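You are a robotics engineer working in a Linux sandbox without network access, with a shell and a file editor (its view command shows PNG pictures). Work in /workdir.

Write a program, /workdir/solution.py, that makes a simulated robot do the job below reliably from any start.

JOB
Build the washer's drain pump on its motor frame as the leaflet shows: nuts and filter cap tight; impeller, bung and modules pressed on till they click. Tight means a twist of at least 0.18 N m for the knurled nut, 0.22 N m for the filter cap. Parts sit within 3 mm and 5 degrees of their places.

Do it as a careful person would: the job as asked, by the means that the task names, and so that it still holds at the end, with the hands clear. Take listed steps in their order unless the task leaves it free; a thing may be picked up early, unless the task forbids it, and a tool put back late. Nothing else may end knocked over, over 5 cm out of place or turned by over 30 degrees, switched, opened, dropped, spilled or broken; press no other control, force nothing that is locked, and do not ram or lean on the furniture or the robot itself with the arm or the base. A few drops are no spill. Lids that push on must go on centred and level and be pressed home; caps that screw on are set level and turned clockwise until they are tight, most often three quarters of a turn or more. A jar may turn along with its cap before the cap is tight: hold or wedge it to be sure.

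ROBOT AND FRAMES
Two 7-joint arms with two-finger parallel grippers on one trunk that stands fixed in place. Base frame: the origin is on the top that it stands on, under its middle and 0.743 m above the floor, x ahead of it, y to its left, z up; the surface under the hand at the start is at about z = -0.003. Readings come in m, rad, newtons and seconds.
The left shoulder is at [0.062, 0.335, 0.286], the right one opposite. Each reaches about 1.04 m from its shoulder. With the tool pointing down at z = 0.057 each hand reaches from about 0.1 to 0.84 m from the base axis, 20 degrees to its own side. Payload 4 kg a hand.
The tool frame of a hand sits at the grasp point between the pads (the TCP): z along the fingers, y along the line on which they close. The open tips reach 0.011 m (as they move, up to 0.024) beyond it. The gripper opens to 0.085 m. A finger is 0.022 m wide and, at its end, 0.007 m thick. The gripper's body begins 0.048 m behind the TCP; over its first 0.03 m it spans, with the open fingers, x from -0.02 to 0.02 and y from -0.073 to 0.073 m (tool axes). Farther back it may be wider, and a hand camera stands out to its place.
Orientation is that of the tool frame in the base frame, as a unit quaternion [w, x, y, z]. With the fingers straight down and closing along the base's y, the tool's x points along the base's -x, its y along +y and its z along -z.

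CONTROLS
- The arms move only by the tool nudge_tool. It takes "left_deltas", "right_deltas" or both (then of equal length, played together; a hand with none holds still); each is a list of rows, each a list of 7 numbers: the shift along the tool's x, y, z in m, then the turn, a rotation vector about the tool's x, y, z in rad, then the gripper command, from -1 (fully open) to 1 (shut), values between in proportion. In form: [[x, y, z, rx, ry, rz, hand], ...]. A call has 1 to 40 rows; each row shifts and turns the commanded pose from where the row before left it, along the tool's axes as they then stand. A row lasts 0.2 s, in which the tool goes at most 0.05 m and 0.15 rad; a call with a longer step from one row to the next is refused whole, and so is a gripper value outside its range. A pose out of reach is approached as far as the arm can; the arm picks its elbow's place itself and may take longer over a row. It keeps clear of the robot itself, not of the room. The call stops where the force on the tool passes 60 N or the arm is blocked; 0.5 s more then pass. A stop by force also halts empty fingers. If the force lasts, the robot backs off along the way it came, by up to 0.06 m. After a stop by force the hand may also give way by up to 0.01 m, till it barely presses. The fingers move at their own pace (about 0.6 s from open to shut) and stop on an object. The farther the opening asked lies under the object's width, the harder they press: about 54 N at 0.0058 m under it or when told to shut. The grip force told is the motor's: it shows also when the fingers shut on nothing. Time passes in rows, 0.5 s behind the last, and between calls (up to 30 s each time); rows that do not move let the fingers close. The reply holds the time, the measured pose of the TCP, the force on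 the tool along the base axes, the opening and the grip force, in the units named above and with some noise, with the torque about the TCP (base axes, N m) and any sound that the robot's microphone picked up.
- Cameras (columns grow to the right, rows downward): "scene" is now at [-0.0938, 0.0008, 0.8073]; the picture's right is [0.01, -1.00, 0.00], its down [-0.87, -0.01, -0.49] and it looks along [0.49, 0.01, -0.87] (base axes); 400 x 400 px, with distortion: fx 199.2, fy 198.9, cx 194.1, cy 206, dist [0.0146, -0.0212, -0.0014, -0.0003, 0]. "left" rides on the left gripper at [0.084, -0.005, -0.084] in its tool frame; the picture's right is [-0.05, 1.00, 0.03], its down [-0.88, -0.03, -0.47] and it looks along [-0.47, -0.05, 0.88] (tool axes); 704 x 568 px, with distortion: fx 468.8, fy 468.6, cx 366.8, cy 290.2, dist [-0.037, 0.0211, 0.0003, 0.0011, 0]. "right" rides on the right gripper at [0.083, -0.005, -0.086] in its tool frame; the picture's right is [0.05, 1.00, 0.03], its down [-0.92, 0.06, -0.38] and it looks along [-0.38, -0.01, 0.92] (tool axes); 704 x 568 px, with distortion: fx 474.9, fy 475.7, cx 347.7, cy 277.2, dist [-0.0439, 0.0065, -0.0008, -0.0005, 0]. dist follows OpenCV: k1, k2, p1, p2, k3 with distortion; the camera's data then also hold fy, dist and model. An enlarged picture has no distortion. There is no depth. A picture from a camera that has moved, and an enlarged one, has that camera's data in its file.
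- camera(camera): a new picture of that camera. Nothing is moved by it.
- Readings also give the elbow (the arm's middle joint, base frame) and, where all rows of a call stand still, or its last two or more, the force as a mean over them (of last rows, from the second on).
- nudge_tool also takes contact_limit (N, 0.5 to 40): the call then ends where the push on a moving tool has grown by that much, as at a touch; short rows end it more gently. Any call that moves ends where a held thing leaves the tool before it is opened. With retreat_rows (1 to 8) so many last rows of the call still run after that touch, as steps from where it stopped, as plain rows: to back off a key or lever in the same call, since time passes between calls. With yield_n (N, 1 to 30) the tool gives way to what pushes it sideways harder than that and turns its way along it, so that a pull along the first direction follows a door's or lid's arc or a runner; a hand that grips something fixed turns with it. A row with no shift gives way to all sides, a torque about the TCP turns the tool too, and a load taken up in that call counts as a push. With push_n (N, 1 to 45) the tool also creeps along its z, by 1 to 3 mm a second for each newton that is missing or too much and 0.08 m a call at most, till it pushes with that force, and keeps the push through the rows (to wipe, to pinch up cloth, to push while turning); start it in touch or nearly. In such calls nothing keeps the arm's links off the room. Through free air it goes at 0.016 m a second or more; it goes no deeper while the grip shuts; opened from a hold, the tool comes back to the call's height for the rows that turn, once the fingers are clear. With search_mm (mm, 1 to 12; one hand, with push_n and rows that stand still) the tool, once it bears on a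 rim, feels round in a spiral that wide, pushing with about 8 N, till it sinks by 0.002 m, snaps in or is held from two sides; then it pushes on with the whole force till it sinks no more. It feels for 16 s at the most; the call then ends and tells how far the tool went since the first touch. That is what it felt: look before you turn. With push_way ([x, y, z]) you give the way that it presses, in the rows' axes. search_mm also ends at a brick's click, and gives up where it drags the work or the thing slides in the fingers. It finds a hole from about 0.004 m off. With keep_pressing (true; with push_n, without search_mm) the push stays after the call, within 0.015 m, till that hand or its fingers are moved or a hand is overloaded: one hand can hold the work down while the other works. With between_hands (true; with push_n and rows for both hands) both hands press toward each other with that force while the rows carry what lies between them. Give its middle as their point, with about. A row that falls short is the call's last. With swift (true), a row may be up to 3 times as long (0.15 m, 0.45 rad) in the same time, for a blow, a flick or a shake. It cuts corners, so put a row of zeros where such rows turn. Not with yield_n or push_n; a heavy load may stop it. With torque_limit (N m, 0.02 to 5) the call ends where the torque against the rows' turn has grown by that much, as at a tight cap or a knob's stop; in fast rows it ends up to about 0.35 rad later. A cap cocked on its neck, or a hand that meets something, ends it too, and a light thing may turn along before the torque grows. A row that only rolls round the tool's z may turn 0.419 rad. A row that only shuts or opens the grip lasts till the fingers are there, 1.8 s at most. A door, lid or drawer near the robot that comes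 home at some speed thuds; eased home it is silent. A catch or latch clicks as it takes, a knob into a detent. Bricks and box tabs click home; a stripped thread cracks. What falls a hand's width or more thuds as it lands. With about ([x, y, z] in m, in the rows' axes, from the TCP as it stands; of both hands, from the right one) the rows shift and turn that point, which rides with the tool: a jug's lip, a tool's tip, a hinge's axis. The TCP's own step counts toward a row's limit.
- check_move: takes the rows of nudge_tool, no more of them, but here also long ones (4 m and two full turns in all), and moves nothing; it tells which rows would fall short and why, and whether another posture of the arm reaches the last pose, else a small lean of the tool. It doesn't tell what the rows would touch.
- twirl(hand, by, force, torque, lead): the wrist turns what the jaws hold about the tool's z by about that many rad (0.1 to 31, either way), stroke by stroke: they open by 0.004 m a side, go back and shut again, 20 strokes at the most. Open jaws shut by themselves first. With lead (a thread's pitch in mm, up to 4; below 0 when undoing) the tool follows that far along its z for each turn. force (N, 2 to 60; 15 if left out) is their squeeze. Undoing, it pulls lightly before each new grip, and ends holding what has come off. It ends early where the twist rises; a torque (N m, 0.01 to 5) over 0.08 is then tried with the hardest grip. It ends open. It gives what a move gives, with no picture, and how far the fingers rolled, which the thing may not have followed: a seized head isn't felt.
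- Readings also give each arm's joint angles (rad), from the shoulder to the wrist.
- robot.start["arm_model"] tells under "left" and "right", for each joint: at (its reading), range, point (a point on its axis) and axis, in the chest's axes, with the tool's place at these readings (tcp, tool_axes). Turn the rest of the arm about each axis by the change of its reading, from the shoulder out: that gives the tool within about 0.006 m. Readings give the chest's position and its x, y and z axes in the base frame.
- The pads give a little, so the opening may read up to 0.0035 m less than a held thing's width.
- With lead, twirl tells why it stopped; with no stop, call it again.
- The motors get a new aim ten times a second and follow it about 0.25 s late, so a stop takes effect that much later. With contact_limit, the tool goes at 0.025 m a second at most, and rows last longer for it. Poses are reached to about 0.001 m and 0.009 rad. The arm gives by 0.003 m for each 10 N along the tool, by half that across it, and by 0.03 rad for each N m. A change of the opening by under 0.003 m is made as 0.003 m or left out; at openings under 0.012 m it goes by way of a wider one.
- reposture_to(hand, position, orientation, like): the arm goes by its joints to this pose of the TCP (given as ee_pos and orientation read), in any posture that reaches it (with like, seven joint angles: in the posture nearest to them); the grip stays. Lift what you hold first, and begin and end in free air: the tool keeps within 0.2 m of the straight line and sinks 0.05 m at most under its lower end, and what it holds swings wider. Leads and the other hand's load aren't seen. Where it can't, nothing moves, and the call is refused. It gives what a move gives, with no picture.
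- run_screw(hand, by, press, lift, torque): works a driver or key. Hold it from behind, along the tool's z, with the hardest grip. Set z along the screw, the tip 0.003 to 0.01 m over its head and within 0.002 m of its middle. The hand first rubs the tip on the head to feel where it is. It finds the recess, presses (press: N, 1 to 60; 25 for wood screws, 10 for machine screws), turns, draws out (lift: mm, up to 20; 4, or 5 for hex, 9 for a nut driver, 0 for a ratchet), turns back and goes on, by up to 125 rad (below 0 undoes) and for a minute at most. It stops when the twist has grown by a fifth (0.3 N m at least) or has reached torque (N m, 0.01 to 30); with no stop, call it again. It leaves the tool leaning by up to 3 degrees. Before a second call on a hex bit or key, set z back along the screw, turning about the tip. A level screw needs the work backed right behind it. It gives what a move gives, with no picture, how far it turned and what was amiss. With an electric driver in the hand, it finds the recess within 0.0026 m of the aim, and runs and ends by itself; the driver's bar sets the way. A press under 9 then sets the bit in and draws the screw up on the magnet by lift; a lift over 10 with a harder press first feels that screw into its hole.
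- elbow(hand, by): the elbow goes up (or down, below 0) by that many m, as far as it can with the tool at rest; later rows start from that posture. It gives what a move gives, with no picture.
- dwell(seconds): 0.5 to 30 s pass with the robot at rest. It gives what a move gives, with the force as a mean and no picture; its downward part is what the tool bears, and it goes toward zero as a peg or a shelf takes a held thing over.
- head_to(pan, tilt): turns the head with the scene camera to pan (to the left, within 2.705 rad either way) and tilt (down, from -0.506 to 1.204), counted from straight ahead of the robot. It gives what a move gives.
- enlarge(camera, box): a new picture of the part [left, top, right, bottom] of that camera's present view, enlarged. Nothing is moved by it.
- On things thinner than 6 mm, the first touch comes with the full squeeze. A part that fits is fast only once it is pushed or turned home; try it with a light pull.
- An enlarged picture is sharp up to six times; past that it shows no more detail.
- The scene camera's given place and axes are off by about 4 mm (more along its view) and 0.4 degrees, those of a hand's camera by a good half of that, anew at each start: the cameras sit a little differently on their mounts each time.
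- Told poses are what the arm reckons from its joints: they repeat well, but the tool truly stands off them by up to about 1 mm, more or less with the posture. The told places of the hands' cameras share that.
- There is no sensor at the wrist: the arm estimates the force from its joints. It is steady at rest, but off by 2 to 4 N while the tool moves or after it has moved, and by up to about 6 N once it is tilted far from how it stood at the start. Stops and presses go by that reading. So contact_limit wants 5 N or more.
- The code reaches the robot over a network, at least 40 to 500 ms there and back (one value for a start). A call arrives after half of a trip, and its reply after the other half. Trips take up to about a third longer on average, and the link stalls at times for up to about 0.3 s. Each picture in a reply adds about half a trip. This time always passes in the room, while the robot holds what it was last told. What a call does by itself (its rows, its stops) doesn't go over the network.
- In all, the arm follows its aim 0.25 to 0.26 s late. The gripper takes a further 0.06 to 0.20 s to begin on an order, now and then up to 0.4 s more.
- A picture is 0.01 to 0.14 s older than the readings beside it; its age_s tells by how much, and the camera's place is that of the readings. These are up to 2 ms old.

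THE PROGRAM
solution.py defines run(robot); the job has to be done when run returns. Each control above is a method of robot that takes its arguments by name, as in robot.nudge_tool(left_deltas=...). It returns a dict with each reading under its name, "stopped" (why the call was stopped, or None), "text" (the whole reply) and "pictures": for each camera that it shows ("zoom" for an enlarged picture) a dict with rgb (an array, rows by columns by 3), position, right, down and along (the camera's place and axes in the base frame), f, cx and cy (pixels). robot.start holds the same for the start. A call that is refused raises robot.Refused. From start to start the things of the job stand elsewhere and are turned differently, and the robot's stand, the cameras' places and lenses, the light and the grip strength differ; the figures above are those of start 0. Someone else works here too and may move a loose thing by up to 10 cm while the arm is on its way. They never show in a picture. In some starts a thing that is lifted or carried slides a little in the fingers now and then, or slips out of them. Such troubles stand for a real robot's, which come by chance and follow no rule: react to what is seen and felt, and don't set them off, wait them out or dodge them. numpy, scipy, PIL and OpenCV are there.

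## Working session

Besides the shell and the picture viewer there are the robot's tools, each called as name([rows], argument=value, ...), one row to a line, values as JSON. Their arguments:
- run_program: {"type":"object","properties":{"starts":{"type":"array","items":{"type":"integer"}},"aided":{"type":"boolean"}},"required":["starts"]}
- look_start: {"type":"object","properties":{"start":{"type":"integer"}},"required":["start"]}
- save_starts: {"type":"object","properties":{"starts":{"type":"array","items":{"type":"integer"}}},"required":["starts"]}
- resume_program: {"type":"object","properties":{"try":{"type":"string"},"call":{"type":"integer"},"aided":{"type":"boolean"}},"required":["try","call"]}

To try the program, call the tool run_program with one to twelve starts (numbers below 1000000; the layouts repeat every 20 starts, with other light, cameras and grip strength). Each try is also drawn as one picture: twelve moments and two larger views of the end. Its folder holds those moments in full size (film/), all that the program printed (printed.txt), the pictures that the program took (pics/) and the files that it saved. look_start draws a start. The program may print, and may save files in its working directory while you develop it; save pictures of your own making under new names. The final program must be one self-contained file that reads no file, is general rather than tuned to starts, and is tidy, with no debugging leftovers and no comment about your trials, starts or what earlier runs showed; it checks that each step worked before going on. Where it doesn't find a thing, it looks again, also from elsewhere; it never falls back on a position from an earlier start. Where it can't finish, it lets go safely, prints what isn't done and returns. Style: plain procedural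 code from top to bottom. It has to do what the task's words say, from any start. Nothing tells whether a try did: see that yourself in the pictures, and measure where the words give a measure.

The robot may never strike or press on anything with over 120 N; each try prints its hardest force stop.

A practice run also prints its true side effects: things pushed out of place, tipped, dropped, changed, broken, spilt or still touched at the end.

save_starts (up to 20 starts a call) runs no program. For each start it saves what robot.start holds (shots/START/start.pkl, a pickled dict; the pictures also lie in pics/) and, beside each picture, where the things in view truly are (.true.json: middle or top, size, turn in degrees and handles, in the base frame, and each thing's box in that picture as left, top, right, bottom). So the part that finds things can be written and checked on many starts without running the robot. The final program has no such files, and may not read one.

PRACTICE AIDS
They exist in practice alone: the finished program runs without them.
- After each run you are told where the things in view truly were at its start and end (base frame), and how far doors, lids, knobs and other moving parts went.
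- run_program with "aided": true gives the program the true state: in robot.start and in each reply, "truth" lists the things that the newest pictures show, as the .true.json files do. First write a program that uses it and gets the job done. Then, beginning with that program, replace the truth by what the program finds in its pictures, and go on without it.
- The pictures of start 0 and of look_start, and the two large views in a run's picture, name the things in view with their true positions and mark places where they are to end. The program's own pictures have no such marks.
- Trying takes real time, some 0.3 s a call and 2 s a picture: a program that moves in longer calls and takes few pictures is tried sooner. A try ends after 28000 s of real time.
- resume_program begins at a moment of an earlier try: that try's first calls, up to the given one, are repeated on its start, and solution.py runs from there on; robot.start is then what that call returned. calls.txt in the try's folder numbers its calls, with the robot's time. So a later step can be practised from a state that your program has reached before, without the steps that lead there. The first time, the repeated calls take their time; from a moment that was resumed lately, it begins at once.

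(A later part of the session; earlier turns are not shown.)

```bash
cd /workdir && sed -n 1050,1570p solution.py
```

```text
    arc = draped(hand, swing_path(hand, target, goal), np.vstack(points))
    if gap(aim(hand), arc[0])[0] > 0.008:
        cruise(hand, line(aim(hand), arc[0]))
    path = [step for before, after in zip([aim(hand)] + arc[1:], arc[1:]) for step in line(before, after, 0.049, 0.148)]
    samples = path[::-1][::1 + len(path) // 40][::-1]
    if "every row is in reach" in call("check_move", **{f"{hand}_deltas": rows_for(hand, samples)})["text"]:
        cruise(hand, path, opening)
    if np.greater(gap(tool(hand), arc[-1]), (0.012, 0.06)).any():
        top = max(max(step[2, 3] for step in arc), world["level"] + 0.3)
        high = [within_reach(hand, raised(step, top - step[2, 3])) for step in arc]
        move(hand, high[0], opening)
        try:
            reposture(hand, high[-1], goal)
        except Trouble:
            for step in high[4::4] + high[-1:]:
                cruise(hand, line(aim(hand), step))
    # Left to itself, the elbow may sag sideways until it is close to the mast.
    if abs(reading(hand, "joint angles")[2]) > 0.2 and off_mast(reading(hand, "elbow")) < 0.2:
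        call("elbow", hand=hand, by=0.2)
        reckon_aim(hand, True)
    if gap(aim(hand), target)[0] > 0.002:
        cruise(hand, line(aim(hand), target, 0.03))
    if np.greater(gap(tool(hand), target), (0.006, 0.05)).any():
        raise Trouble(f"the {hand} hand did not get to its place")


# ---------------------------------------------------------------- looking

def camera_pose(picture):
    axes = np.array([picture["right"], picture["down"], picture["along"]]).T
    return pose(picture["position"], Rotation.from_matrix(axes).as_matrix())


def lens(camera):
    """What a camera would see now, without taking a picture."""
    picture = state["cameras"][camera]
    eye = tool(camera) @ arms[camera]["mount"] @ arms[camera]["trim"] if camera in HANDS else camera_pose(picture)
    return dict(rgb=picture["rgb"], f=picture["f"], centre=np.array([picture["cx"], picture["cy"]]), eye=eye)


def look(camera, points=None, margin=0.0):
    """Take a view: the whole field, or enlarged to hold these points and a margin round them."""
    whole = lens(camera)
    size = np.array(whole["rgb"].shape[1::-1], float)
    middle, share = size / 2, 1.0
    if points is not None:
        pixels = np.clip(project(whole, points), 0, size)
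        border = margin * whole["f"] / length(points - whole["eye"][:3, 3]).min()
        share = np.clip(((np.ptp(pixels, axis=0) + 2 * border) / size).max(), 1 / 6, 1)
        middle = np.clip((pixels.min(0) + pixels.max(0)) / 2, share * size / 2, size - share * size / 2)
    box = np.clip(np.r_[middle - share * size / 2, middle + share * size / 2], 0, np.r_[size, size])
    picture = call("enlarge", camera=camera, box=box.tolist())["pictures"]["zoom"]
    view = dict(rgb=picture["rgb"], tones=cv2.GaussianBlur(tones(picture["rgb"]), (0, 0), 0.8), f=picture["f"],
                centre=np.array([picture["cx"], picture["cy"]]), eye=camera_pose(picture), fingers=[])
    if camera in HANDS:
        view["hand"] = camera
        view["tool"] = view["eye"] @ inverse(arms[camera]["mount"])
        view["eye"] = view["eye"] @ arms[camera]["trim"]
        view["fingers"] = placed(finger_shape(float(reading(camera, "grip_width"))), view["tool"])
    return view


def eye_on(hand, point, distance, yaw, lean):
    """The tool pose at which the hand's camera has the point in clear view at that distance."""
    eye = downward((0, 0, 0), yaw, lean) @ arms[hand]["mount"]
    return downward(point - apply(eye, distance * unit(Z - 0.1 * Y)), yaw, lean)


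def wake(robot):
    """Take over the readings that the robot starts with."""
    start = robot.start
    chest = pose(start["chest position"], Rotation.from_matrix(np.transpose(start["chest axes"])).as_matrix())
    state.update(robot=robot, reply=start, clicked=False, barred=[], cameras=dict(start["pictures"]), chest=chest)
    for camera in HANDS + ("scene",):
        if camera not in state["cameras"]:
            state["cameras"][camera] = call("camera", camera=camera)["pictures"][camera]
    for hand in HANDS:
        model = {name: np.array(value, float) for name, value in start["arm_model"][hand].items()}
        model.update(axis=unit(model["axis"]), tool_axes=Rotation.from_matrix(model["tool_axes"]).as_matrix())
        arms[hand] = dict(model=model, opening=OPEN, trim=np.eye(4), hold=None,
                          mount=inverse(tool(hand)) @ camera_pose(state["cameras"][hand]))
        reckon_aim(hand, True)


# ---------------------------------------------------------------- getting to know the bench

def outward(hand):
    return 1 if hand == "left" else -1


def perch(hand, x, y):
    """Bring the hand high over its own side, its camera looking straight down, and untwist the arm there."""
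    target = downward((x, outward(hand) * (y + 0.04), 0.35), outward(hand) * np.pi / 2, 0.4)
    if gap(tool(hand), target)[0] > 0.03:
        travel(hand, target, OPEN)
        if np.abs(reading(hand, "joint angles")[[2, 4]]).max() > 1.0:
            with suppress(Trouble):
                reposture(hand, target, posture(hand, target, 0))


def park(hand):
    perch(hand, 0.26, 0.55)


def frame_views(hand):
    """Views of the frame from far and near and from several sides."""
    frame, views = world["frame"], []
    for distance, aside in ((0.42, 2.9), (0.42, 0.4), (0.24, 0.4), (0.24, 2.3), (0.24, 1.2)):
        yaw = heading_of(hand, frame[:3, 3]) + outward(hand) * aside
        options = [eye_on(hand, apply(frame, 0.03 * Z), nearer * distance, yaw - outward(hand) * back * aside, lean)
                   for lean in (0, -0.25, 0.25) for nearer in (1, 0.9) for back in (0, 0.2, 0.4)]
        options = [option for option in options if option[2, 3] > 0.14 and posture(hand, option) is not None]
        if options:
            travel(hand, options[0], OPEN)
            call("dwell", seconds=0.5)
            views.append(look(hand, corners(shape_of("frame", frame)), 0.025))
    return views


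def measure_frame(hand):
    """Per clear view of the frame: the camera's told pose, and the frame's pose from there if its scale were 1."""
    seen = []
    for view in frame_views(hand):
        where, _ = locate(view, "frame", [world["frame"] @ spin(a * Z) for a in (-0.06, -0.03, 0, 0.03, 0.06)], 0.03)
        for reach in (6 * MM, 3 * MM):
            where, support = fit([view], shape_of("frame"), where, [0.02] * 6, reach=reach)
        if support > 0.55:
            where = inverse(view["eye"]) @ where
            seen.append((view["tool"] @ arms[hand]["mount"], pose(where[:3, 3] / world["scale"], where[:3, :3])))
    if len(seen) < 3:
        raise Trouble(f"the {hand} camera does not make out the frame")
    return seen


def calibrate(seen, felt):
    """Find how the cameras truly sit, the frame's pose and the kit's scale from what each hand has seen and felt."""
    def unpack(x):
        return [(hand, pose(offset, turn(twist)), pose(place) @ world["frame"] @ spin(tilt))
                for hand, (offset, twist, place, tilt) in zip(seen, x[1:].reshape(-1, 4, 3))]

    def misfit(x):
        rows = []
        for hand, trim, frame in unpack(x):
            for eye, where in seen[hand]:
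                error = inverse(frame) @ eye @ trim @ pose(x[0] * where[:3, 3], where[:3, :3])
                rows += [error[:3, 3] / (0.25 * MM), turn_vector(error) / 0.002]
            rows += [trim[:3, 3] / (3 * MM), turn_vector(trim) / 0.005, frame[2, :2] / 0.002,
                     (frame[2, 3] + 24 * MM * x[0] - np.array(felt[hand] or sum(felt.values(), []))) / (0.1 * MM)]
        return np.concatenate(rows)

    x = least_squares(misfit, np.r_[world["scale"], np.zeros(12 * len(seen))], x_scale=MM, loss="soft_l1", f_scale=2).x
    for hand, trim, frame in unpack(x):
        arms[hand].update(trim=trim, frame=pose(frame[:3, 3], turn(yaw_of(frame) * Z)))
    frames = [arms[hand]["frame"] for hand in seen]
    frame = between(frames[0], frames[-1], 0.5)
    world.update(frame=frame, level=frame[2, 3], scale=x[0])


def touch_core(hand):
    """The height of the frame's core as felt by a light touch, in a list that is empty if none was felt."""
    frame = world["frame"]
    spot = apply(frame, world["scale"] * MM * np.array([0, -20, 24]))
    for side in (1, -1):
        touching = downward(spot + tip_reach(0) * Z, yaw_of(frame) + side * np.pi / 2)
        if posture(hand, raised(touching, 0.1)) is not None:
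            travel(hand, raised(touching, 0.1), 0)
            move(hand, raised(touching, 0.02), stride=0.03)
            touched = move(hand, raised(touching, -0.014), stride=3 * MM, contact_limit=6)["stopped"]
            height = tool(hand)[2, 3] - tip_reach(0)
            move(hand, raised(touching, 0.1))
            if touched and abs(height - spot[2]) < 0.012:
                return [height]
    return []


def sweep():
    """Views that cover the bench, each hand taking its own side."""
    views = []
    for hand in HANDS:
        park(other(hand))
        for x, y in ((0.56, 0.06), (0.24, 0.06), (0.26, 0.3), (0.56, 0.3), (0.54, 0.5), (0.26, 0.55)):
            perch(hand, x, y)
            views.append(look(hand))
    return views


def find_parts(views):
    """Give a place to each part that the views show. In doubt, a part lies the way that its kind mostly does."""
    for kind in list(KINDS)[1:]:
        wanted, (usual, *others) = [part for part in parts if part["kind"] == kind], KINDS[kind]["downs"]
        found = search(views, kind, [usual], things(), len(wanted))
        if others and sum(score > 0.75 for _, score in found) < len(wanted):
            found += [(where, score - 0.1) for where, score in search(views, kind, others, things(), len(wanted))]
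        for part, (where, score) in zip(wanted, distinct(found, 0.012, 9)):
            if score > 0.4:
                part.update(pose=where, examined=where[2, 2] > 0.9 and kind not in MODULES)


def blue_side(views):
    """On which side of the frame, 1 or -1, the blue module's socket is."""
    sockets = apply(world["frame"], world["scale"] * MM * np.array([[[40, -61, 20], [-40, -61, 20]]]))
    right, left = sum(sample(painted(view, "blue"), project(view, sockets)) * in_picture(view, project(view, sockets))
                      for view in views)[0]
    return 1 if right >= left else -1


def find_frame(views):
    """Find roughly where the frame stands and how large the kit is."""
    found = []
    for scale in (0.92, 0.95, 0.98, 1.01):
        world["scale"] = scale
        found += [(score, scale, where) for where, score in search(views, "frame", [-Z], [], 1, 4)]
    if not found:
        raise Trouble("the motor frame was not found")
    _, world["scale"], world["frame"] = max(found, key=lambda entry: entry[0])


def survey():
    """Find the frame, calibrate both hands on it, and map the bench with the parts on it."""
    world["cartons"][:] = 0.26
    views = sweep()
    world["cartons"][:] = 0
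    find_frame(views)
    seen, felt = {}, {}
    for hand in HANDS[::-1]:
        world["leaflet"] = find_leaflet(views)
        world["cartons"] = carton_heights(views, "card", things())
        park(other(hand))
        seen[hand], felt[hand] = measure_frame(hand), []
        calibrate(seen, felt)
        felt[hand] = touch_core(hand)
        calibrate(seen, felt)
        for view in views:
            view["eye"] = view["tool"] @ arms[view["hand"]]["mount"] @ arms[view["hand"]]["trim"]
    world["leaflet"], world["wall"], world["blue side"] = find_leaflet(views), find_wall(views), blue_side(views)
    find_parts(views)
    # The plate hides most of its wooden rest.
    plates = [body for part in parts if part["kind"] == "plate" and part["pose"] is not None
              for body in shape_of("plate", part["pose"])]
    wood = np.maximum(wood_heights(views, things()), np.minimum(height_map(plates), 0.01)[::2, ::2])
    world["cartons"] = np.maximum(carton_heights(views, "card white", things()), wood)


# ---------------------------------------------------------------- choosing a grasp
# A grasp is the tool's pose in the part's frame. The jaws always close across the part's axis.

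# Per kind, in mm: the width between the jaws, the height of the grip's middle, how far the tips
# pass it, and the height under which they must not go.
GRIPS = {
    "rotor": (23, 19, 8, 3), "coil": (28, 15, 8, 2), "plate": (38.8, 15, 5, 10), "gasket": (56, 4, 2.5, 1.5),
    "seal": (22, 7, 2, 5), "impeller": (31, 7, 4, 2), "housing": (52, 52, 8, 44), "buffer": (18, 4.5, 2.5, 2),
    "nut": (26, 11, 2, 3), "filter": (37.6, 40, 4, 36), "cap": (59, 20, 6, 5), "capacitor": (22, 17, 4, 2),
    "cut-out": (22, 17, 4, 2), "bung": (16, 12, 5, 2),
}
DELICATE = {"gasket": 6, "seal": 1, "buffer": 1, "impeller": 1, "bung": 0.5}
LEANS = sorted(np.radians(range(-170, 181, 10)), key=abs)
SEATED = 0.0028


def width_of(kind):
    return GRIPS[kind][0] * world["scale"] * MM


def jaws_for(kind, start):
    """How wide a part at this pose is between the jaws, and from which sides (in 24ths of a turn) they take it."""
    width, sides = GRIPS[kind][0], range(0, 24, 6 if KINDS[kind]["period"] == 1 / 4 else 1)
    if kind in MODULES:
        width, sides = (22, (6, 18)) if abs(start[2, 0]) < 0.7 else (15, (0, 12))
    elif kind == "impeller" and start[2, 2] < 0.5:
        width, sides = 23.6, range(3, 24, 6)
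    elif kind == "plate" and start[2, 2] < -0.5:
        width, sides = 58, (0, 12)
    return width * world["scale"] * MM, sides


def grasp_for(kind, start, azimuth, lean):
    """The grasp from this side and at this lean, drawn back so that no corner of a pad goes too low."""
    _, middle, beyond, lowest = np.array(GRIPS[kind]) * world["scale"] * MM
    if start[2, 2] < 0.5 and kind != "housing":
        middle, beyond = middle if kind == "rotor" else (middle + 2 * middle_of(kind)[2]) / 3, max(beyond, 4 * MM)
    tips = downward(middle * Z, azimuth, lean)
    if kind == "plate" and start[2, 2] < -0.5:
        # A leaning hand takes the overturned plate by its near end, so that it can tip away from the hand.
        tips[:3, 3] = np.array([-70 * np.round(0.9 * tips[0, 2]), 0, 4]) * world["scale"] * MM
    tips = start @ tips @ pose(beyond * Z)
    floor = max(apply(start, lowest * Z)[2] if start[2, 2] > 0.9 else -1, bottom_of(kind, start) + 1.5 * MM)
    slope, lack = tips[2, 0], max(0, floor - tips[2, 3] + 0.011 * abs(tips[2, 0]))
    slide = min(0.005 if start[2, 2] > -0.5 else 0.008, lack / (abs(slope) + 1e-6), 0.015 * abs(slope))
    back = (lack - slide * abs(slope)) / max(-tips[2, 2], 0.3) + tip_reach(jaws_for(kind, start)[0])
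    return inverse(start) @ tips @ pose((np.sign(slope) * slide, 0, -back))


def leaving(kind, goal, grasp):
    """The tool's pose for leaving a part at the goal. On the bench a steep lean is eased:
    the part is let go on an edge, from which it tips onto its face."""
    target, points = goal @ grasp, corners(shape_of(kind, goal))
    lean = np.arctan2(target[2, 0], -target[2, 2])
    feet = points[points[:, 2] < world["level"] + 0.3 * MM]
    if abs(lean) < 0.45 or not len(feet):
        return target
    axis, middle = -np.sign(lean) * unit(target[:3, 1] * [1, 1, 0]), apply(goal, middle_of(kind))
    edge = feet[(feet @ np.cross(axis, Z)).argmax()]
    steepest = np.arctan2((edge - middle) @ np.cross(axis, Z), middle[2] - edge[2]) - 0.3
    return pose(edge, turn(max(min(abs(lean) - 0.45, steepest), 0) * axis)) @ pose(-edge) @ target


def in_sight(hand, target, point, maps):
    """Whether nothing on the bench would hide the point from the hand's camera at the target."""
    return depths_in(maps["tops"][1], np.linspace(point, apply(target, arms[hand]["mount"][:3, 3]), 100)[8:]).max() < 0


def effort(hand, target, maps, points, taking=False):
    """How awkward it is for the hand to work at the target; from 1 on it cannot."""
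    if target[2, 2] > -0.45:
        return np.inf
    cost = way_out(maps, target, points)[0] if taking else crowding(maps, target, points)
    joints = posture(hand, target) if cost < 2 else None
    if joints is None or posture(hand, raised(target, HOVER), 0.02) is None:
        return np.inf
    stretch = length(apply(target, WRIST) - shoulder(hand))
    blind = not in_sight(hand, target, apply(target, 0.02 * Z), maps)
    return (cost + 0.1 * (1 + target[2, 2]) + 0.002 * joints[6] ** 2 + 0.1 * blind
            + np.interp(stretch, [0.24, 0.33, 0.64, 0.71], [0.15, 0, 0, 0.05]))


def is_barred(barred, hand, target):
    """Whether the hand has failed before at about this pose."""
    return any(hand == whose and np.less(gap(target, tried), (0.02, 0.5)).all() for whose, tried in barred)


def best_move(kind, start, goal, maps, limit, barred=()):
    """The easiest way to take a part from one pose to another in one grasp, or None."""
    turns = {0: 1, 1 / 4: 6, 1 / 2: 12, 1: 24}[KINDS[kind]["period"]]
    width, sides = jaws_for(kind, start)
    coming, going = ({hand: hand_points(hand, width + slack) for hand in HANDS} for slack in (0.008, 0.006))
    delicate = DELICATE.get(kind, 0) * (kind == "gasket" or bottom_of(kind, goal) > world["level"] + 0.03)
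    slants = [abs((start @ downward(0, side * np.pi / 12))[2, 1]) for side in sides]
    sides, best = [side for side, slant in zip(sides, slants) if slant < min(slants) + 0.22], None
    for lean in LEANS:
        for hand in HANDS:
            takes = [side for side in sides if (start @ downward(0, side * np.pi / 12, lean))[2, 2] < -0.45]
            penalty = delicate * abs(lean) + (0.1 * abs(lean) + 0.5 * lean ** 2) * (start[2, 2] > 0.9)
            if not takes or penalty >= limit:
                continue
            grasp = spin(-takes[0] * np.pi / 12 * Z) @ grasp_for(kind, start, takes[0] * np.pi / 12, lean)
            grasps = [spin(side * np.pi / 12 * Z) @ grasp for side in range(24)]
            picks = {side: effort(hand, start @ grasps[side], maps, coming[hand], True) for side in takes
                     if not is_barred(barred, hand, start @ grasps[side])}
            for side in range(24):
                cost, pick = min([(picks[pick] + penalty, pick) for pick in picks if (side - pick) % turns == 0],
                                 default=(np.inf, 0))
                cost += effort(hand, leaving(kind, goal, grasps[side]), maps, going[hand]) if cost < limit else 0
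                if cost < limit:
                    turned = goal @ spin((side - pick) * np.pi / 12 * Z)
                    best, limit = dict(cost=cost, hand=hand, grasp=grasps[pick], goal=turned), cost
    return best


def free_spots(maps):
    """Roomy places on the bench that both arms reach."""
    room = cv2.distanceTransform(np.uint8(maps["tops"][1] <= 0), cv2.DIST_L2, 5) * CELL
    spots = CORNER + CELL * grid(range(room.shape[1]), range(room.shape[0]))
    merit = np.minimum(room, 0.1) - 0.2 * np.maximum(length(spots - [0.3, 0]), 0.06)
    merit -= 9 * (np.abs(spots[..., 0] - 0.35) > 0.2)
    chosen = []
    for _ in range(3):
        chosen.append(spots.reshape(-1, 2)[merit.argmax()])
        merit[length(spots - chosen[-1]) < 0.1] = -9
    return [np.r_[spot, world["level"]] for spot in chosen]


def is_free(kind, rest, heights):
    return depths_in(heights, apply(raised(rest, MM), skin(shape_of(kind), 0.006))).max() < 0


def touches(point, yaw, maps):
    """Ways to rest the shut fingers on a point, each with its effort, hand, tool pose and points; easiest first."""
    leans = ((0, 0), (0, 5), (0, -5), (0.25, 11), (-0.25, -11), (0.5, 11), (-0.5, -11), (0.8, 11))
    targets = [downward(point, yaw + side * np.pi / 6, lean) @ pose((aside * MM, 0, -tip_reach(0)))
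               for side in range(12) for lean, aside in leans]
    options = []
    for hand in HANDS:
        points = hand_points(hand, 0)
        options += [(effort(hand, target, maps, points) + 10 * length((target[:3, 3] - point)[:2]),
                     hand, target, points) for target in targets]
    return sorted(options, key=lambda option: option[0])


def best_drag(part, maps, limit):
    """The easiest way to drag a part, with the shut fingers on its top, to where there is room to grip it; or None."""
    kind, start, best = part["kind"], part["pose"], None
    outline = corners(shape_of(kind, start))
    options = touches(outline[outline[:, 2] > outline[:, 2].max() - 2 * MM].mean(0), 0, maps)
    options = [option for option in options if not is_barred(part["barred"], *option[1:3])][:10]
    for way in np.vstack([circle(distance, 0, 16) for distance in (0.035, 0.06, 0.09, 0.13)]):
        end = pose(way) @ start
        toll = 2 * length(way) + 0.15 * (not is_free(kind, end, maps["tops"][-1]))
        if toll < limit and all(is_free(kind, step, maps["tops"][0]) for step in line(start, end, 0.01)[1:]):
            costs = [toll + max(cost, effort(hand, pose(way) @ target, maps, points))
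                     for cost, hand, target, points in options]
            after = best_move(kind, end, end, maps, limit - min(costs))
            if after:
                limit, (_, hand, target, _) = min(costs) + after["cost"], options[np.argmin(costs)]
                best = dict(cost=limit, hand=hand, grasp=inverse(start) @ target, drag=way)
    return best


def best_detour(part, seat, maps, limit):
    """The easiest move to a rest on the bench from which the part gets to its seat, or else more upright; or None."""
    kind, start, spots, best = part["kind"], part["pose"], free_spots(maps), None
    rests = [rest for down in KINDS[kind]["downs"] for spot in spots for rest in stances(kind, spot, [down], np.pi / 4)
             if rest[2, 2] > start[2, 2] - 0.5 and is_free(kind, rest, maps["tops"][4])]
    rests.sort(key=lambda rest: -round(rest[2, 2]))
    # A part that lies at one of the free spots can be turned up from there as well as from any other.
    settled = length((apply(start, middle_of(kind)) - spots)[:, :2]).min() < 0.02
    routes = [(rest, seat, 0) for rest in rests]
    routes += [(rest, goal, 0.8 - 0.4 * goal[2, 2]) for rest in rests for goal in rests
               if goal[2, 2] - 0.5 > rest[2, 2] > start[2, 2] + settled - 0.5 and gap(goal, rest)[0] < 0.06]
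    firsts = {}
    for rest, goal, toll in routes:
        if id(rest) not in firsts:
            firsts[id(rest)] = best_move(kind, start, rest, maps, limit, part["barred"])
        first = firsts[id(rest)]
        second = first and best_move(kind, rest, goal, maps, limit - first["cost"] - toll)
        if second:
            best, limit = dict(first, halfway=True), first["cost"] + second["cost"] + toll - 0.05
            if limit - toll < 0.2:
                break
    return best


def plan(part, seat):
    """The next move that gets the part towards its seat."""
    kind, start, maps = part["kind"], part["pose"], obstacles(things(part))
    best = best_move(kind, start, seat, maps, 4.0, part["barred"])
    if kind != "gasket" and (best is None or best["cost"] > 0.35):
        best = best_detour(part, seat, maps, best["cost"] - 0.35 if best else 4.0) or best
    if best is None or best["cost"] > 0.5 and not best_move(kind, start, start, maps, 1.0, part["barred"]):
        best = best_drag(part, maps, min(best["cost"] if best else 9, 1.6)) or best
    if best is None:
        part.update(barred=[], doubted=part["doubted"] + [apply(start, middle_of(kind))])
        lose(part, start[:3, 3], "lies where neither hand gets at it")
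    return best


# ---------------------------------------------------------------- keeping track of a part

def new_part(kind):
    """What is kept of a part: its pose if known, else where to look first; moves and places that have led nowhere;
    the least score that counts as a sighting; whether it is known which way up it lies; and whether it is fitted."""
    return dict(kind=kind, pose=None, last=0.4 * X, barred=[], doubted=[], least=0.58, examined=False, fitted=False)


def lose(part, place, what):
    part.update(pose=None, last=place, examined=False)
    raise Trouble(f"the {part['kind']} {what}")


def sight(hand, part):
    """Look at a part from where the hand is and refine its pose. Returns the view."""
    kind, expected = part["kind"], part["pose"]
    view = look(hand, corners(shape_of(kind, expected)), 0.014)
    part["pose"], score = locate(view, kind, [expected], 0.008, things(part))
    if score < 0.42:
        lose(part, expected[:3, 3], "is not where it was")
    if gap(part["pose"], expected)[1] > 2:
        raise Trouble(f"the {kind} faces the other way")
    return view


def visit(point, yaws, leans, distances):
    """Bring a camera to where it has the point in clear view. Returns its hand, or None if neither gets there."""
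    maps = obstacles(things())
    for hand in sorted(HANDS, key=lambda hand: length(point - shoulder(hand))):
        points = hand_points(hand, OPEN)
        for yaw, distance, lean in product(yaws, distances, leans):
            option = eye_on(hand, point, distance, yaw, lean)
            if (in_sight(hand, option, point, maps) and crowding(maps, option, points) < 0.05
                    and posture(hand, option) is not None and not is_barred(state["barred"], hand, option)):
                park(other(hand))
                state["barred"].append((hand, option))
                travel(hand, option, OPEN)
                state["barred"].pop()
                return hand
    return None


def views_round(point, distances, radius=None):
    """Views of a point from three sides, or four near the frame: of the whole field, or of that radius round it."""
    views, count = [], 3 + (length(point - world["frame"][:3, 3]) < 0.17)
    for yaw in (0.5 * np.pi, np.pi, -0.5 * np.pi, 0):
        hand = len(views) < count and visit(point, yaw + np.array([0, 0.5, -0.5]), (-0.05, 0.2, -0.3, 0.4), distances)
        if hand:
            views.append(look(hand, point[None] if radius else None, radius))
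    return views


def check_others(views, found):
    """Follow up the loose parts that have been knocked aside, as far as the views show them."""
    for part in parts:
        if part is not found and part["pose"] is not None and not part["fitted"]:
            kind, covers = part["kind"], things(part)
            clear = [view for view in views if clarity(view, apply(part["pose"], 2 * middle_of(kind)), covers) > 800]
            if clear and all(locate(view, kind, [part["pose"]], 2 * MM, covers)[1] < 0.6 for view in clear):
                for where, score in search(clear, kind, KINDS[kind]["downs"], covers, 1)[:1]:
                    if score > 0.7:
                        part.update(pose=where, examined=False)


def find_again(part):
    """Look for a part round where it was last, then on the frame, then all over the bench.
    Places that have led nowhere are passed over, until it turns out that there is no other;
    from then on fainter sightings count too."""
    kind, tried = part["kind"], []
    for place, distances in ((part["last"], (0.34, 0.28, 0.22)), (world["frame"][:3, 3], (0.24, 0.28)), (None, None)):
        if place is None:
            views = sweep()
        else:
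            sunk = depths_in(obstacles(things())["tops"][4], place[None])[0]
            views = views_round(place + (sunk + 0.01) * Z, distances)
        for where, score in sightings(views, kind)[:3] if views else ():
```

```bash
cd /workdir && sed -n 1570,2085p solution.py
```

```text
        for where, score in sightings(views, kind)[:3] if views else ():
            middle = apply(where, middle_of(kind))
            if (score > part["least"] - 0.3 and all(length(middle - point) > 0.015 for point in tried)
                    and all(length(middle - point) > size_of(kind) / 2 for point in part["doubted"])):
                tried.append(middle)
                if examine(part, middle):
                    return check_others(views, part)
    part.update(doubted=[], least=0.45)
    raise Trouble(f"the {kind} was not found")


def foot_mark(part, way):
    """How clearly an end of a part shows a dark socket, or a coil's copper; None if no camera gets to see that end."""
    kind, end = part["kind"], part["pose"] @ way
    if end[2, 2] > 0.4:
        return None
    yaws = np.arctan2(end[1, 2], end[0, 2]) + np.array([0, 0.4, -0.4, 0.7, -0.7]) * (1 if end[2, 2] > -0.9 else 4)
    hand = visit(end[:3, 3], yaws, np.array([-0.3, 0]) - 0.4 * end[2, 2], (0.2, 0.3))
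    if hand is None:
        return None
    view = sight(hand, part)
    spots = np.arange(-8, 9)[:, None] * X + np.arange(-1, 2)[:, None, None] * Y
    size = world["scale"] * MM * {"coil": 1.5, "impeller": 0.75, "bung": 0.8}.get(kind, 1)
    pixels = project(view, apply(part["pose"] @ way, size * spots))
    if kind == "coil":
        return 0.3 * sample(painted(view, "copper"), pixels)[:, [0, 1, -2, -1]].mean()
    light = sample(view["tones"][..., 0], pixels).mean(0)
    return min(light[:2].mean(), light[-2:].mean()) - light[5:-5].mean()


def examine(part, middle):
    """See from near by how a part lies and which of its ends is its foot. Returns whether it is there."""
    kind = part["kind"]
    part.update(pose=None, last=middle)
    views = views_round(middle, size_of(kind) / 2 + np.array([0.18, 0.25]), 0.04 + size_of(kind) / 2)
    found = sightings(views, kind) if views else []
    if not found or found[0][1] < part["least"]:
        return False
    part.update(pose=found[0][0], examined=True)
    if kind == "plate":
        # The plate's outline is the same either way up, but for the collar.
        where, _ = fit(views, shape_of(kind), part["pose"], [8 * MM] * 3 + [0.2] * 3, things(part), 6 * MM)
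        flipped = where @ pose(8 * MM * world["scale"] * Z, turn(np.pi * Y))
        down, up = sorted([where, flipped], key=lambda way: way[2, 2])
        _, collar = fit(views, shape_of(kind)[1:2], up, [0.2 * MM] * 3 + [0.002] * 3, things(part), 0.6 * MM)
        part["pose"] = up if collar > 0.2 else down
    if kind in CLICKS + ("coil",):
        flip = pose(2 * middle_of(kind), turn(np.pi * Y))
        marks = [foot_mark(part, way) for way in (np.eye(4), flip)]
        part["examined"] = marks != [None, None]
        here, there = (0.15 if mark is None else mark for mark in marks)
        if there > here:
            part["pose"] = part["pose"] @ flip
    return True


# ---------------------------------------------------------------- holding a part
# An arm's hold has the part, its pose in the tool's frame, and how it looked when it was gripped.

SQUEEZES = {"gasket": 6 * MM, "seal": 3.5 * MM, "buffer": 3 * MM}


def pinched(kind, grasp, width):
    """A part's shape between the jaws, which squeeze rubber rings oval."""
    strain = np.clip(0.75 * (1 - width / width_of(kind)), 0, 0.05) * (kind in SQUEEZES)
    across, along = grasp[:3, 1], np.cross(grasp[:3, 1], Z)
    oval = np.eye(3) + strain * (0.4 * np.outer(along, along) - np.outer(across, across))
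    return placed(shape_of(kind), pose(axes=oval))


def take(part, hand, grasp):
    """Grip a part and lift it."""
    kind, (span, _) = part["kind"], jaws_for(part["kind"], part["pose"])
    opening, closed = span + 0.008, span - SQUEEZES.get(kind, 0.01)
    _, way = way_out(obstacles(things(part)), part["pose"] @ grasp, hand_points(hand, opening))
    # The spout of a housing on its side is in the way from above, so there the hand comes along its fingers.
    back = pose(HOVER * (-(part["pose"] @ grasp)[:3, 2] if kind == "housing" else way))
    park(other(hand))
    travel(hand, back @ part["pose"] @ grasp, opening)
    sight(hand, part)
    target = part["pose"] @ grasp
    move(hand, raised(back @ target, -0.005))
    move(hand, target, stride=0.005, contact_limit=8)
    if tool(hand)[2, 3] - target[2, 3] > 0.0025:
        move(hand, back @ target)
        raise Trouble(f"the fingers met something on the way to the {kind}")
    if kind == "gasket":
        # This soft ring holds only if the tips reach right down, so they feel for what it lies on.
        move(hand, raised(target, -0.01), stride=0.002, contact_limit=6)
        move(hand, raised(target, tool(hand)[2, 3] - target[2, 3] + tip_reach(closed) - tip_reach(opening) + 0.5 * MM))
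    width = grip(hand, closed)
    view = look(hand, corners(shape_of(kind, part["pose"])), 0.012)
    shape, ray = pinched(kind, grasp, width), part["pose"][:3, 3] - view["eye"][:3, 3]
    # The flatter the view, the less the bench's height tells about the part's distance.
    lift = 0.15 * MM * (ray[:2] @ ray[:2]) / ray[2] ** 2
    where, support = fit([view], shape, part["pose"], [2 * MM, 2 * MM, lift, 0.002, 0.002, 0.05], things(part))
    if support < 0.3 and kind != "gasket" or not -0.008 < width - span < 0.002:
        grip(hand, opening)
        move(hand, back @ target, stride=0.02)
        lose(part, part["pose"][:3, 3], "is not between the fingers")
    looks, support = fit([view], shape, where, [MM] * 3 + [0.02] * 3, things(part), 0.6 * MM)
    arms[hand]["hold"] = dict(part=part, shape=shape, span=span, width=width, gone=False, tries=0,
                              support=support, looks=inverse(view["tool"]) @ looks,
                              pose=inverse(view["tool"]) @ (part["pose"] if kind == "gasket" else where))
    part["pose"] = None
    move(hand, pose(min(0.04 / way[2], HOVER) * way) @ aim(hand), stride=0.008)
    check_hold(hand)


def drag(part, hand, touch, way):
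    """Drag a part by that way with the shut fingers on its top, and see where it comes to lie."""
    target, middle = part["pose"] @ touch, apply(part["pose"], middle_of(part["kind"]))
    park(other(hand))
    travel(hand, raised(target, HOVER), 0)
    move(hand, raised(target, -0.012), stride=0.004, contact_limit=6)
    part.update(pose=None, last=middle + way)
    if tool(hand)[2, 3] < target[2, 3] + 0.006:
        push(hand, [aim(hand)] * 3 + line(aim(hand), pose(way) @ aim(hand), 0.004), 8)
    move(hand, raised(tool(hand), HOVER), stride=0.01)
    find_again(part)


def outline_gap(view, shape, a, b):
    """How far apart the outlines lie that a shape has in the view at two poses."""
    first, second = ((project(view, apply(where, corners(shape))) @ circle(1, 0)[:, :2].T).max(0) for where in (a, b))
    return np.abs(first - second).max() * gap(view["eye"], a)[0] / view["f"]


def slip_seen(view, hold):
    """How a held part has moved in the tool's frame since it was gripped; None if it does not show."""
    shape, covers = hold["shape"], things()
    before = view["tool"] @ hold["looks"]
    share, seen = paint_share(view, placed(shape, view["tool"] @ hold["pose"]), "red", covers)
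    if seen < 0.5:
        return np.eye(4)
    if hold["part"]["kind"] == "gasket":
        return np.eye(4) if share > 0.25 else None
    _, kept = fit([view], shape, before, [0.05 * MM] * 3 + [0.002] * 3, covers, 0.4 * MM)
    if kept > 0.85 * hold["support"]:
        return np.eye(4)
    pinch = view["tool"] @ pose((tip_reach(hold["width"]) - 0.004) * Z)
    across, best = unit(pinch[:3, 1] * [1, 1, 0]), []
    for tilts, play in (([0], 0.002), ([0, -0.2, 0.2, -0.45, 0.45, -0.8, 0.8], 0.15)):
        fits = [fit([view], shape, raised(pinch @ spin(tilt * Y) @ inverse(pinch) @ before, height),
                    [0.1 * MM, 0.3 * MM, 3 * MM, play / 15, play, play / 15], covers,
                    axes=np.c_[np.cross(across, Z), across, Z], pivot=(inverse(before) @ pinch)[:3, 3])
                for tilt in tilts for height in (0, -0.004, -0.009, 0.004, 0.009)]
        best.append(max(fits, key=lambda entry: entry[1] - np.dot(gap(entry[0], before), (8, 0.2))))
    (slid, _), (swung, support) = best
    if max(support, kept) < 0.5 * hold["support"]:
        return None
    # Light and shade shift the edges a little, which must not pass for a swing.
    where = swung if outline_gap(view, shape, slid, swung) > 0.7 * MM else slid
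    return inverse(view["tool"]) @ where @ inverse(hold["looks"]) if support > kept + 0.1 else np.eye(4)


def check_hold(hand, strict=True):
    """See how the part now sits in the fingers. Returns its pose in the tool's frame."""
    hold = arms[hand]["hold"]
    slip = slip_seen(look(hand, corners(shape_of(hold["part"]["kind"], tool(hand) @ hold["pose"])), 0.012), hold)
    if slip is None and hold["gone"] or reading(hand, "grip_width") < hold["width"] - 0.005:
        release(hand, None)
        lose(hold["part"], np.r_[tool(hand)[:2, 3], world["level"]], "slipped out of the fingers")
    if slip is not None:
        hold.update(pose=slip @ hold["pose"], looks=slip @ hold["looks"])
    elif strict:
        raise Trouble(f"the {hold['part']['kind']} has swung round in the fingers")
    return hold["pose"]


def release(hand, where):
    """Take the push off, open the fingers and draw them up from the part, which stays at that pose."""
    part, span = arms[hand]["hold"]["part"], arms[hand]["hold"]["span"]
    if tool(hand)[2, 3] - aim(hand)[2, 3] > MM:
        move(hand, tool(hand))
    # The gasket clings to the pads; stretched round the collar, it stays behind as they rise.
    grip(hand, span + (0.026 if part["kind"] == "gasket" else 0.006))
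    arms[hand]["hold"], part["pose"] = None, where
    clear = raised(aim(hand), 0.02)
    cruise(hand, line(aim(hand), clear, 0.004) + line(clear, within_reach(hand, raised(aim(hand), HOVER)), 0.02))


def set_down(hand, goal):
    """Put the held part on the bench."""
    kind = arms[hand]["hold"]["part"]["kind"]
    travel(hand, raised(leaving(kind, goal, inverse(arms[hand]["hold"]["pose"])), 0.035))
    move(hand, raised(leaving(kind, goal, inverse(check_hold(hand, False))), 0.028))
    move(hand, raised(aim(hand), -0.032), stride=0.003, contact_limit=6)
    release(hand, goal)


def let_go(hand):
    """Put down on a free spot whatever the hand still holds; what does not come away is left where it is."""
    if not arms[hand]["hold"]:
        return
    held, maps, kind = check_hold(hand, False), obstacles(things()), arms[hand]["hold"]["part"]["kind"]
    arms[hand]["hold"]["tries"] += 1
    if arms[hand]["hold"]["tries"] > 2:
        return release(hand, tool(hand) @ held)
    points = hand_points(hand, arms[hand]["hold"]["span"] + 0.006)
    downs = [turn(angle * Z) @ down for down in KINDS[kind]["downs"]
             for angle in np.arange(0, 6.2, 7 if down[2] else 2 * np.pi * (KINDS[kind]["period"] or 1 / 12))]
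    rests = [resting(kind, *way) for way in product(free_spots(maps), downs, np.arange(12) * np.pi / 6)]
    arms[hand]["hold"]["part"]["examined"] = False
    set_down(hand, min(rests, key=lambda rest: effort(hand, leaving(kind, rest, inverse(held)), maps, points)
                       - 0.4 * rest[2, 2] + 9 * (not is_free(kind, rest, maps["tops"][4]))))


# ---------------------------------------------------------------- fitting a part

def frame_shift(hand):
    """How the frame stands off its mapped pose for this hand's camera in the arm's present posture."""
    covers = things()[len(SHAPES["frame"]):]
    if arms[hand]["hold"]:
        covers += shape_of(arms[hand]["hold"]["part"]["kind"], tool(hand) @ arms[hand]["hold"]["pose"])
    frame, play = arms[hand]["frame"], [0.7 * MM, 0.7 * MM, 0.1 * MM, 0.001, 0.001, 0.003]
    where, support = fit([look(hand)], shape_of("frame"), frame, play, covers)
    return (where if support > 0.4 else frame) @ inverse(world["frame"])


def click_home(hand, place, hardest):
    """Press harder and harder until a click is heard. The loaded arm would drift sideways
    and wedge the part, so the tool is steered back over its place at each step."""
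    unloaded = reading(hand, "wrist_force")
    for force in range(9, hardest + 1, 4):
        back = place - tool(hand)[:3, 3] + 0.15 * MM * (reading(hand, "wrist_force") - unloaded)
        if state["clicked"] or push(hand, [pose(back * [1, 1, 0]) @ aim(hand)] * 6, force):
            break
    if not state["clicked"]:
        # A late click would go unheard while a picture is taken.
        call("dwell", seconds=1)


def upright(hand, held, goal, period):
    """The tool's pose that brings the held part to the goal with the least turn that its symmetry allows."""
    twist = yaw_of(inverse(goal) @ tool(hand) @ held)
    return goal @ spin((twist - (wrap(twist, 2 * np.pi * period) if period else 0)) * Z) @ inverse(held)


def circles(target, radius, high, low, turns):
    """Poses that wind round the target from one height over it to another, and end in the middle."""
    offsets = np.tile(circle(radius, 0, 9), (turns, 1)) + np.linspace(high, low, 9 * turns)[:, None] * Z
    return [pose(offset) @ target for offset in offsets] + [raised(target, low)] * 2


def lower_ring(hand, target, depth):
    """Work a rubber ring down in small circles, as it catches on every edge. Returns whether it is home."""
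    kind = arms[hand]["hold"]["part"]["kind"]
    seat = target @ arms[hand]["hold"]["pose"]
    if kind == "gasket":
        # On the collar's rim the grip eases, so that the ring gets round.
        move(hand, raised(target, depth - 0.003))
        grip(hand, width_of(kind) - 2.5 * MM)
        cruise(hand, circles(target, 2.5 * MM, depth - 0.004, 0, 4))
        return True
    cruise(hand, circles(target, MM, depth, depth - 0.006, 3))
    if (tool(hand) @ check_hold(hand))[2, 2] < np.cos(0.13):
        return False
    cruise(hand, circles(target, MM, depth - 0.006, -MM, 4))
    # The seal grips the shaft by now and would take the rotor along if it were drawn back.
    return kind == "seal" or gap(tool(hand) @ check_hold(hand), seat)[0] < 0.003


def lower(hand, target, depth):
    """Lower the held part by that depth onto its pins, feeling for them if need be. Returns whether it is on them."""
    kind, held = arms[hand]["hold"]["part"]["kind"], arms[hand]["hold"]["pose"]
    slack = depth - 0.7 * MM if kind in CLICKS else (2.5 + 1.4 * THREADS[kind][0]) * MM if kind in THREADS else 1.8 * MM
    slack = 4 * MM if kind == "impeller" else slack
    move(hand, raised(target, depth + 0.008))
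    move(hand, raised(target, depth + 0.003))
    if kind in SQUEEZES:
        return lower_ring(hand, target, depth)
    state["clicked"] = False
    move(hand, raised(target, -0.003), stride=0.003, contact_limit=8)
    if tool(hand)[2, 3] - target[2, 3] > min(slack, 0.0065):
        push(hand, [aim(hand)] * 8, 12, search_mm=3)
        # Feeling round leaves the tool leaning, so it is set straight about the part's foot.
        move(hand, pose(((tool(hand) - target) @ held)[:3, 3]) @ target)
    miss = inverse(target @ held) @ tool(hand) @ check_hold(hand)
    if miss[2, 3] > slack or length(miss[:2, 3]) > 0.005:
        return False
    if kind not in CLICKS:
        return True
    click_home(hand, between(tool(hand), target, 0.5)[:3, 3], 37)
    return state["clicked"] or (tool(hand) @ check_hold(hand))[2, 2] > np.cos(0.15)


def insert(hand, goal, depth):
    """Take the held part over its pins and leave it at the goal, that depth under their tips."""
    kind = arms[hand]["hold"]["part"]["kind"]
    travel(hand, raised(goal @ inverse(arms[hand]["hold"]["pose"]), depth + 0.016))
    for _ in range(3):
        held = check_hold(hand)
        target = upright(hand, held, frame_shift(hand) @ goal, KINDS[kind]["period"])
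        if gap(tool(hand), target)[1] > 0.3:
            raise Trouble(f"the {kind} has turned in the fingers")
        if lower(hand, target, depth):
            return release(hand, target @ held)
        move(hand, raised(tool(hand), target[2, 3] + depth + 0.014 - tool(hand)[2, 3]), stride=0.008)
    arms[hand]["hold"]["part"]["examined"] = False
    raise Trouble(f"the {kind} does not go on")


def stand_over(part, height, opening):
    """Bring a hand, opened that wide, over a part on its pins. Returns it and its pose with the tips at that height."""
    maps, options = obstacles(things(part)), []
    place = apply(part["seat"], (height + tip_reach(opening)) * Z)
    targets = [downward(place, side * np.pi / 12) for side in range(24)]
    for hand in HANDS:
        points = hand_points(hand, opening)
        options += [(effort(hand, raised(target, 0.005), maps, points) + np.dot(gap(tool(hand), target), (0.3, 0.005)),
                     hand, target) for target in targets]
    _, hand, target = min(options, key=lambda option: option[0])
    park(other(hand))
    travel(hand, raised(target, 0.04), min(opening + 0.03, OPEN))
    target = frame_shift(hand) @ target
    follow(hand, [raised(target, 0.03)] * 4, opening)
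    return hand, target


def press_seal(part):
    """Press the seal down the shaft with the finger tips, twisting it to and fro so that it does not stick.
    Returns the hand and whether the seal got down."""
    opening = 13.5 * MM * world["scale"]
    hand, target = stand_over(part, 11 * MM * world["scale"], opening)
    move(hand, raised(target, -0.003), stride=0.003, contact_limit=8)
    for force in (16, 20, 25, 30, 35):
        level = raised(target, aim(hand)[2, 3] - target[2, 3])
        follow(hand, [level @ spin(0.5 * np.sin(phase) * Z) for phase in np.linspace(0, 6 * np.pi, 31)], push_n=force)
        miss = (tool(hand) - target)[:3, 3]
        if miss[2] < MM:
            break
    move(hand, raised(tool(hand), 0.025 - miss[2]), stride=0.005)
    move(hand, raised(target, HOVER), 0.06)
    return hand, (np.abs(miss @ target[:3, :3]) < [0.009, 0.004, 0.004]).all()


def press_home(part):
    """Press on the top of a part that stands on its pin and has not been heard to click in the grip.
    Returns the hand and whether it clicked or else stays right down at its seat under the hardest push."""
    top = apply(part["seat"], 2 * middle_of(part["kind"]))
    options = touches(top, yaw_of(part["seat"]), obstacles(things(part)))
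    _, hand, target, _ = min(options, key=lambda option: option[0] + 0.3 * is_barred(part["barred"], *option[1:3]))
    part["barred"].append((hand, target))
    park(other(hand))
    travel(hand, raised(target, 0.03), 0)
    move(hand, raised(target, -0.006), stride=0.003, contact_limit=8)
    touched = tool(hand)[2, 3] > target[2, 3] - 0.003
    if touched:
        click_home(hand, tool(hand)[:3, 3], 45)
    if touched and not state["clicked"]:
        push(hand, circles(aim(hand), MM, 0, 0, 2), 45)
    down = touched and tool(hand)[2, 3] < target[2, 3] + MM
    move(hand, raised(tool(hand), HOVER), stride=0.01)
    grip(hand, 0.04)
    return hand, state["clicked"] or down and len(part["barred"]) > 1


def screw_tight(part):
    """Turn down a nut or the cap that rests on its thread. Returns the hand and whether it came tight."""
    kind = part["kind"]
    pitch, torque = THREADS[kind]
    height, opening = (GRIPS[kind][1] - GRIPS[kind][2]) * MM * world["scale"], width_of(kind) + 0.008
    hand, target = stand_over(part, height + tip_reach(width_of(kind)) - tip_reach(opening), opening)
    for _ in range(8):
        move(hand, target, stride=0.004, contact_limit=8)
        stopped = call("twirl", hand=hand, by=13, force=30, torque=torque, lead=pitch)["stopped"]
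        reckon_aim(hand, True)
        target = target @ spin(yaw_of(inverse(target) @ tool(hand)) * Z)
        if stopped:
            break
    grip(hand, width_of(kind) + 0.012)
    move(hand, raised(aim(hand), HOVER), stride=0.015)
    return hand, "rose to the torque" in str(stopped)


def height_seen(hand, part):
    """How high over its seat the hand's camera shows the part on its pins, in a list that is empty if it does not."""
    kind, seat = part["kind"], frame_shift(hand) @ part["seat"]
    poses = [raised(seat, height) @ spin(yaw * Z) for height in np.arange(0, part["depth"] + 0.004, 0.004)
             for yaw in (np.arange(0, np.pi, 0.2) if kind == "cap" else [0])]
    view = look(hand, corners(shape_of(kind, poses[0]) + shape_of(kind, poses[-1])), 0.008)
    where, score = locate(view, kind, poses, 0.003, things(part))
    ray = where[:3, 3] - view["eye"][:3, 3]
    miss = where[:3, 3] - seat[:3, 3]
    miss -= ray * (miss[:2] @ ray[:2]) / (ray[:2] @ ray[:2] + 0.01 * ray @ ray)
    turned = kind == "housing" and gap(where, seat)[1] > 2
    return [miss[2]] if score > 0.45 and not turned and length(miss[:2]) < 0.003 and length(unit(ray)[:2]) > 0.3 else []


def check_seat(hand, part):
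    """See, from more sides if in doubt, how high over its seat the part is, and note its pose."""
    heights = height_seen(hand, part) if hand else []
    for side in (0.5, -0.5, 1):
        if np.median(heights or np.inf) > SEATED:
            hand = visit(apply(part["seat"], 2 * middle_of(part["kind"])),
                         side * np.pi + np.array([0, 0.5, -0.5]), (-0.15, 0), (0.17, 0.22))
            heights += height_seen(hand, part) if hand else []
    height = np.median(heights or np.inf)
    part["pose"] = part["seat"] if height <= SEATED else raised(part["seat"], height) if heights else None
    return height


def shift(part, step):
    """Make a planned move, barring it from later plans in case it fails. Returns whether it ends on the pins."""
    hand, turned = step["hand"], part["pose"][2, 2] < 0.9
    part["barred"].append((hand, part["pose"] @ step["grasp"]))
    if "drag" in step:
        drag(part, hand, step["grasp"], step["drag"])
        return False
    take(part, hand, step["grasp"])
    part["barred"] = []
    if "halfway" in step:
        set_down(hand, step["goal"])
        part["examined"] &= not turned
        return False
    insert(hand, step["goal"], part["depth"] - part["short"])
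    return True


def clear_away(part, pump):
    """Move a part to a free spot while there is room, if this much of the pump would make it hard to get at."""
    if part["pose"] is None:
        find_again(part)
    kind, start, maps = part["kind"], part["pose"], obstacles(things(part))
    now = best_move(kind, start, start, maps, 3.0)
    if now and not best_move(kind, start, start, obstacles(things(part) + pump), now["cost"] + 0.4):
        rests = stances(kind, free_spots(maps)[0], [-start[2, :3]], np.pi / 2)
        shift(part, dict(plan(part, min(rests, key=lambda rest: gap(rest, start)[1])), halfway=True))


def bring(part):
    """Take a part from wherever it lies and put it on its pins. Returns the hand that did."""
    for _ in range(5):
        if not (part["examined"] or examine(part, apply(part["pose"], middle_of(part["kind"])))):
            find_again(part)
        step = plan(part, raised(part["seat"], part["short"]))
        if shift(part, step):
            return step["hand"]
    raise Trouble(f"no grasp takes the {part['kind']} to its seat")


def fit_part(part):
    """Fit a part, going on from wherever it is now, and check that it sits."""
    kind, seat, hand, firm = part["kind"], part["seat"], None, True
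    if part["pose"] is None:
        find_again(part)
    miss = apply(part["pose"] - seat, middle_of(kind))
    askew = gap(part["pose"], seat)[1] > 0.1 if kind == "housing" else abs(part["pose"][2, 2]) < 0.995
    off_pins = length(miss[:2]) > (0.006 if kind in CLICKS else 0.003)
    if off_pins or kind not in ("seal", *THREADS, *CLICKS) and (miss[2] > SEATED or askew):
        hand = bring(part)
    if kind in THREADS:
        hand, firm = screw_tight(part)
    elif kind == "seal":
        hand, firm = press_seal(part)
    elif kind in CLICKS and not state["clicked"]:
        hand, firm = press_home(part)
    if check_seat(hand, part) > SEATED or not firm:
        part["last"] = seat[:3, 3]
        raise Trouble(f"the {kind} is not firmly in its seat")
    part["fitted"] = True


def persist(tries, step, *arguments):
    """Do a step, and after a trouble do it anew with empty hands."""
    for tries_left in range(tries)[::-1]:
        try:
            for hand in HANDS:
                let_go(hand)
            return step(*arguments)
        except MISHAPS:
            if not tries_left:
                raise


# The leaflet's steps. Per part, in mm on the frame: its seat, the height at which it meets its
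# pins, and the height at which the fingers leave it.
STEPS = [
    ("rotor", (0, 0, 24), 42, 24),
    ("coil", (29.7, 0, 24), 54, 24), ("coil", (-29.7, 0, 24), 54, 24),
    ("plate", (0, 0, 56), 101.5, 56),
    ("gasket", (0, 0, 64), 80, 64), ("seal", (0, 0, 64), 88, 74),
    ("impeller", (0, 0, 78), 88, 78),
    ("housing", (0, 0, 72), 101.5, 72),
    ("buffer", (66, 0, 78), 101.5, 78), ("buffer", (-66, 0, 78), 101.5, 78),
    ("nut", (66, 0, 87), 101.5, 92), ("nut", (-66, 0, 87), 101.5, 92),
    ("filter", (0, 0, 100.3), 134, 100.3),
    ("cap", (0, 0, 121), 146, 128),
    ("capacitor", (40, -55, 20), 30, 20), ("cut-out", (-40, -55, 20), 30, 20), ("bung", (0, -45, 92.5), 101.5, 92.5),
]


def run(robot):
    wake(robot)
    try:
        parts[:] = [new_part(step[0]) for step in STEPS]
        persist(3, survey)
        size, pump = world["scale"] * MM, []
        for part, (kind, place, entry, left_at) in zip(parts, STEPS):
            part.update(seat=world["frame"] @ pose(size * np.multiply(place, (world["blue side"], 1, 1))),
                        depth=size * (entry - place[2]), short=size * (left_at - place[2]))
            with suppress(*MISHAPS):
                persist(2, clear_away, part, pump)
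            pump += shape_of(kind, part["seat"])
        for part in parts:
            persist(10, fit_part, part)
        print("All parts are fitted.")
    except MISHAPS as trouble:
        print(f"Gave up, as {trouble}. Not fitted:", ", ".join(part["kind"] for part in parts if not part["fitted"]))
    for hand in HANDS:
        try:
            persist(3, park, hand)
        except MISHAPS as trouble:
            print(f"The {hand} hand is not parked, as {trouble}.")
            grip(hand, OPEN)
```

```bash
cd /workdir && cat > dev/sheet.py <<'E'
import glob,cv2,numpy as np,os,sys
run=sys.argv[1]; a=int(sys.argv[2]); b=int(sys.argv[3]); out=sys.argv[4]; cols=int(sys.argv[5]) if len(sys.argv)>5 else 14
fs=sorted(glob.glob(f'runs/{run}/pics/*.png'),key=lambda f:int(os.path.basename(f).split('_')[0]))[a:b]
w=1960//cols; h=int(w*0.82)
t=[]
for f in fs:
    im=cv2.resize(cv2.imread(f),(w,h),interpolation=cv2.INTER_AREA)
    cv2.putText(im,os.path.basename(f).split('_')[0],(3,13),0,0.45,(0,255,255),1); t.append(im)
while len(t)%cols: t.append(np.zeros_like(t[0]))
cv2.imwrite(out,np.vstack([np.hstack(t[i:i+cols]) for i in range(0,len(t),cols)]))
E
python3 dev/sheet.py 048_start127 24 164 tmp/a.png; python3 dev/sheet.py 048_start127 164 304 tmp/b.png
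```

```text
(no output)
```

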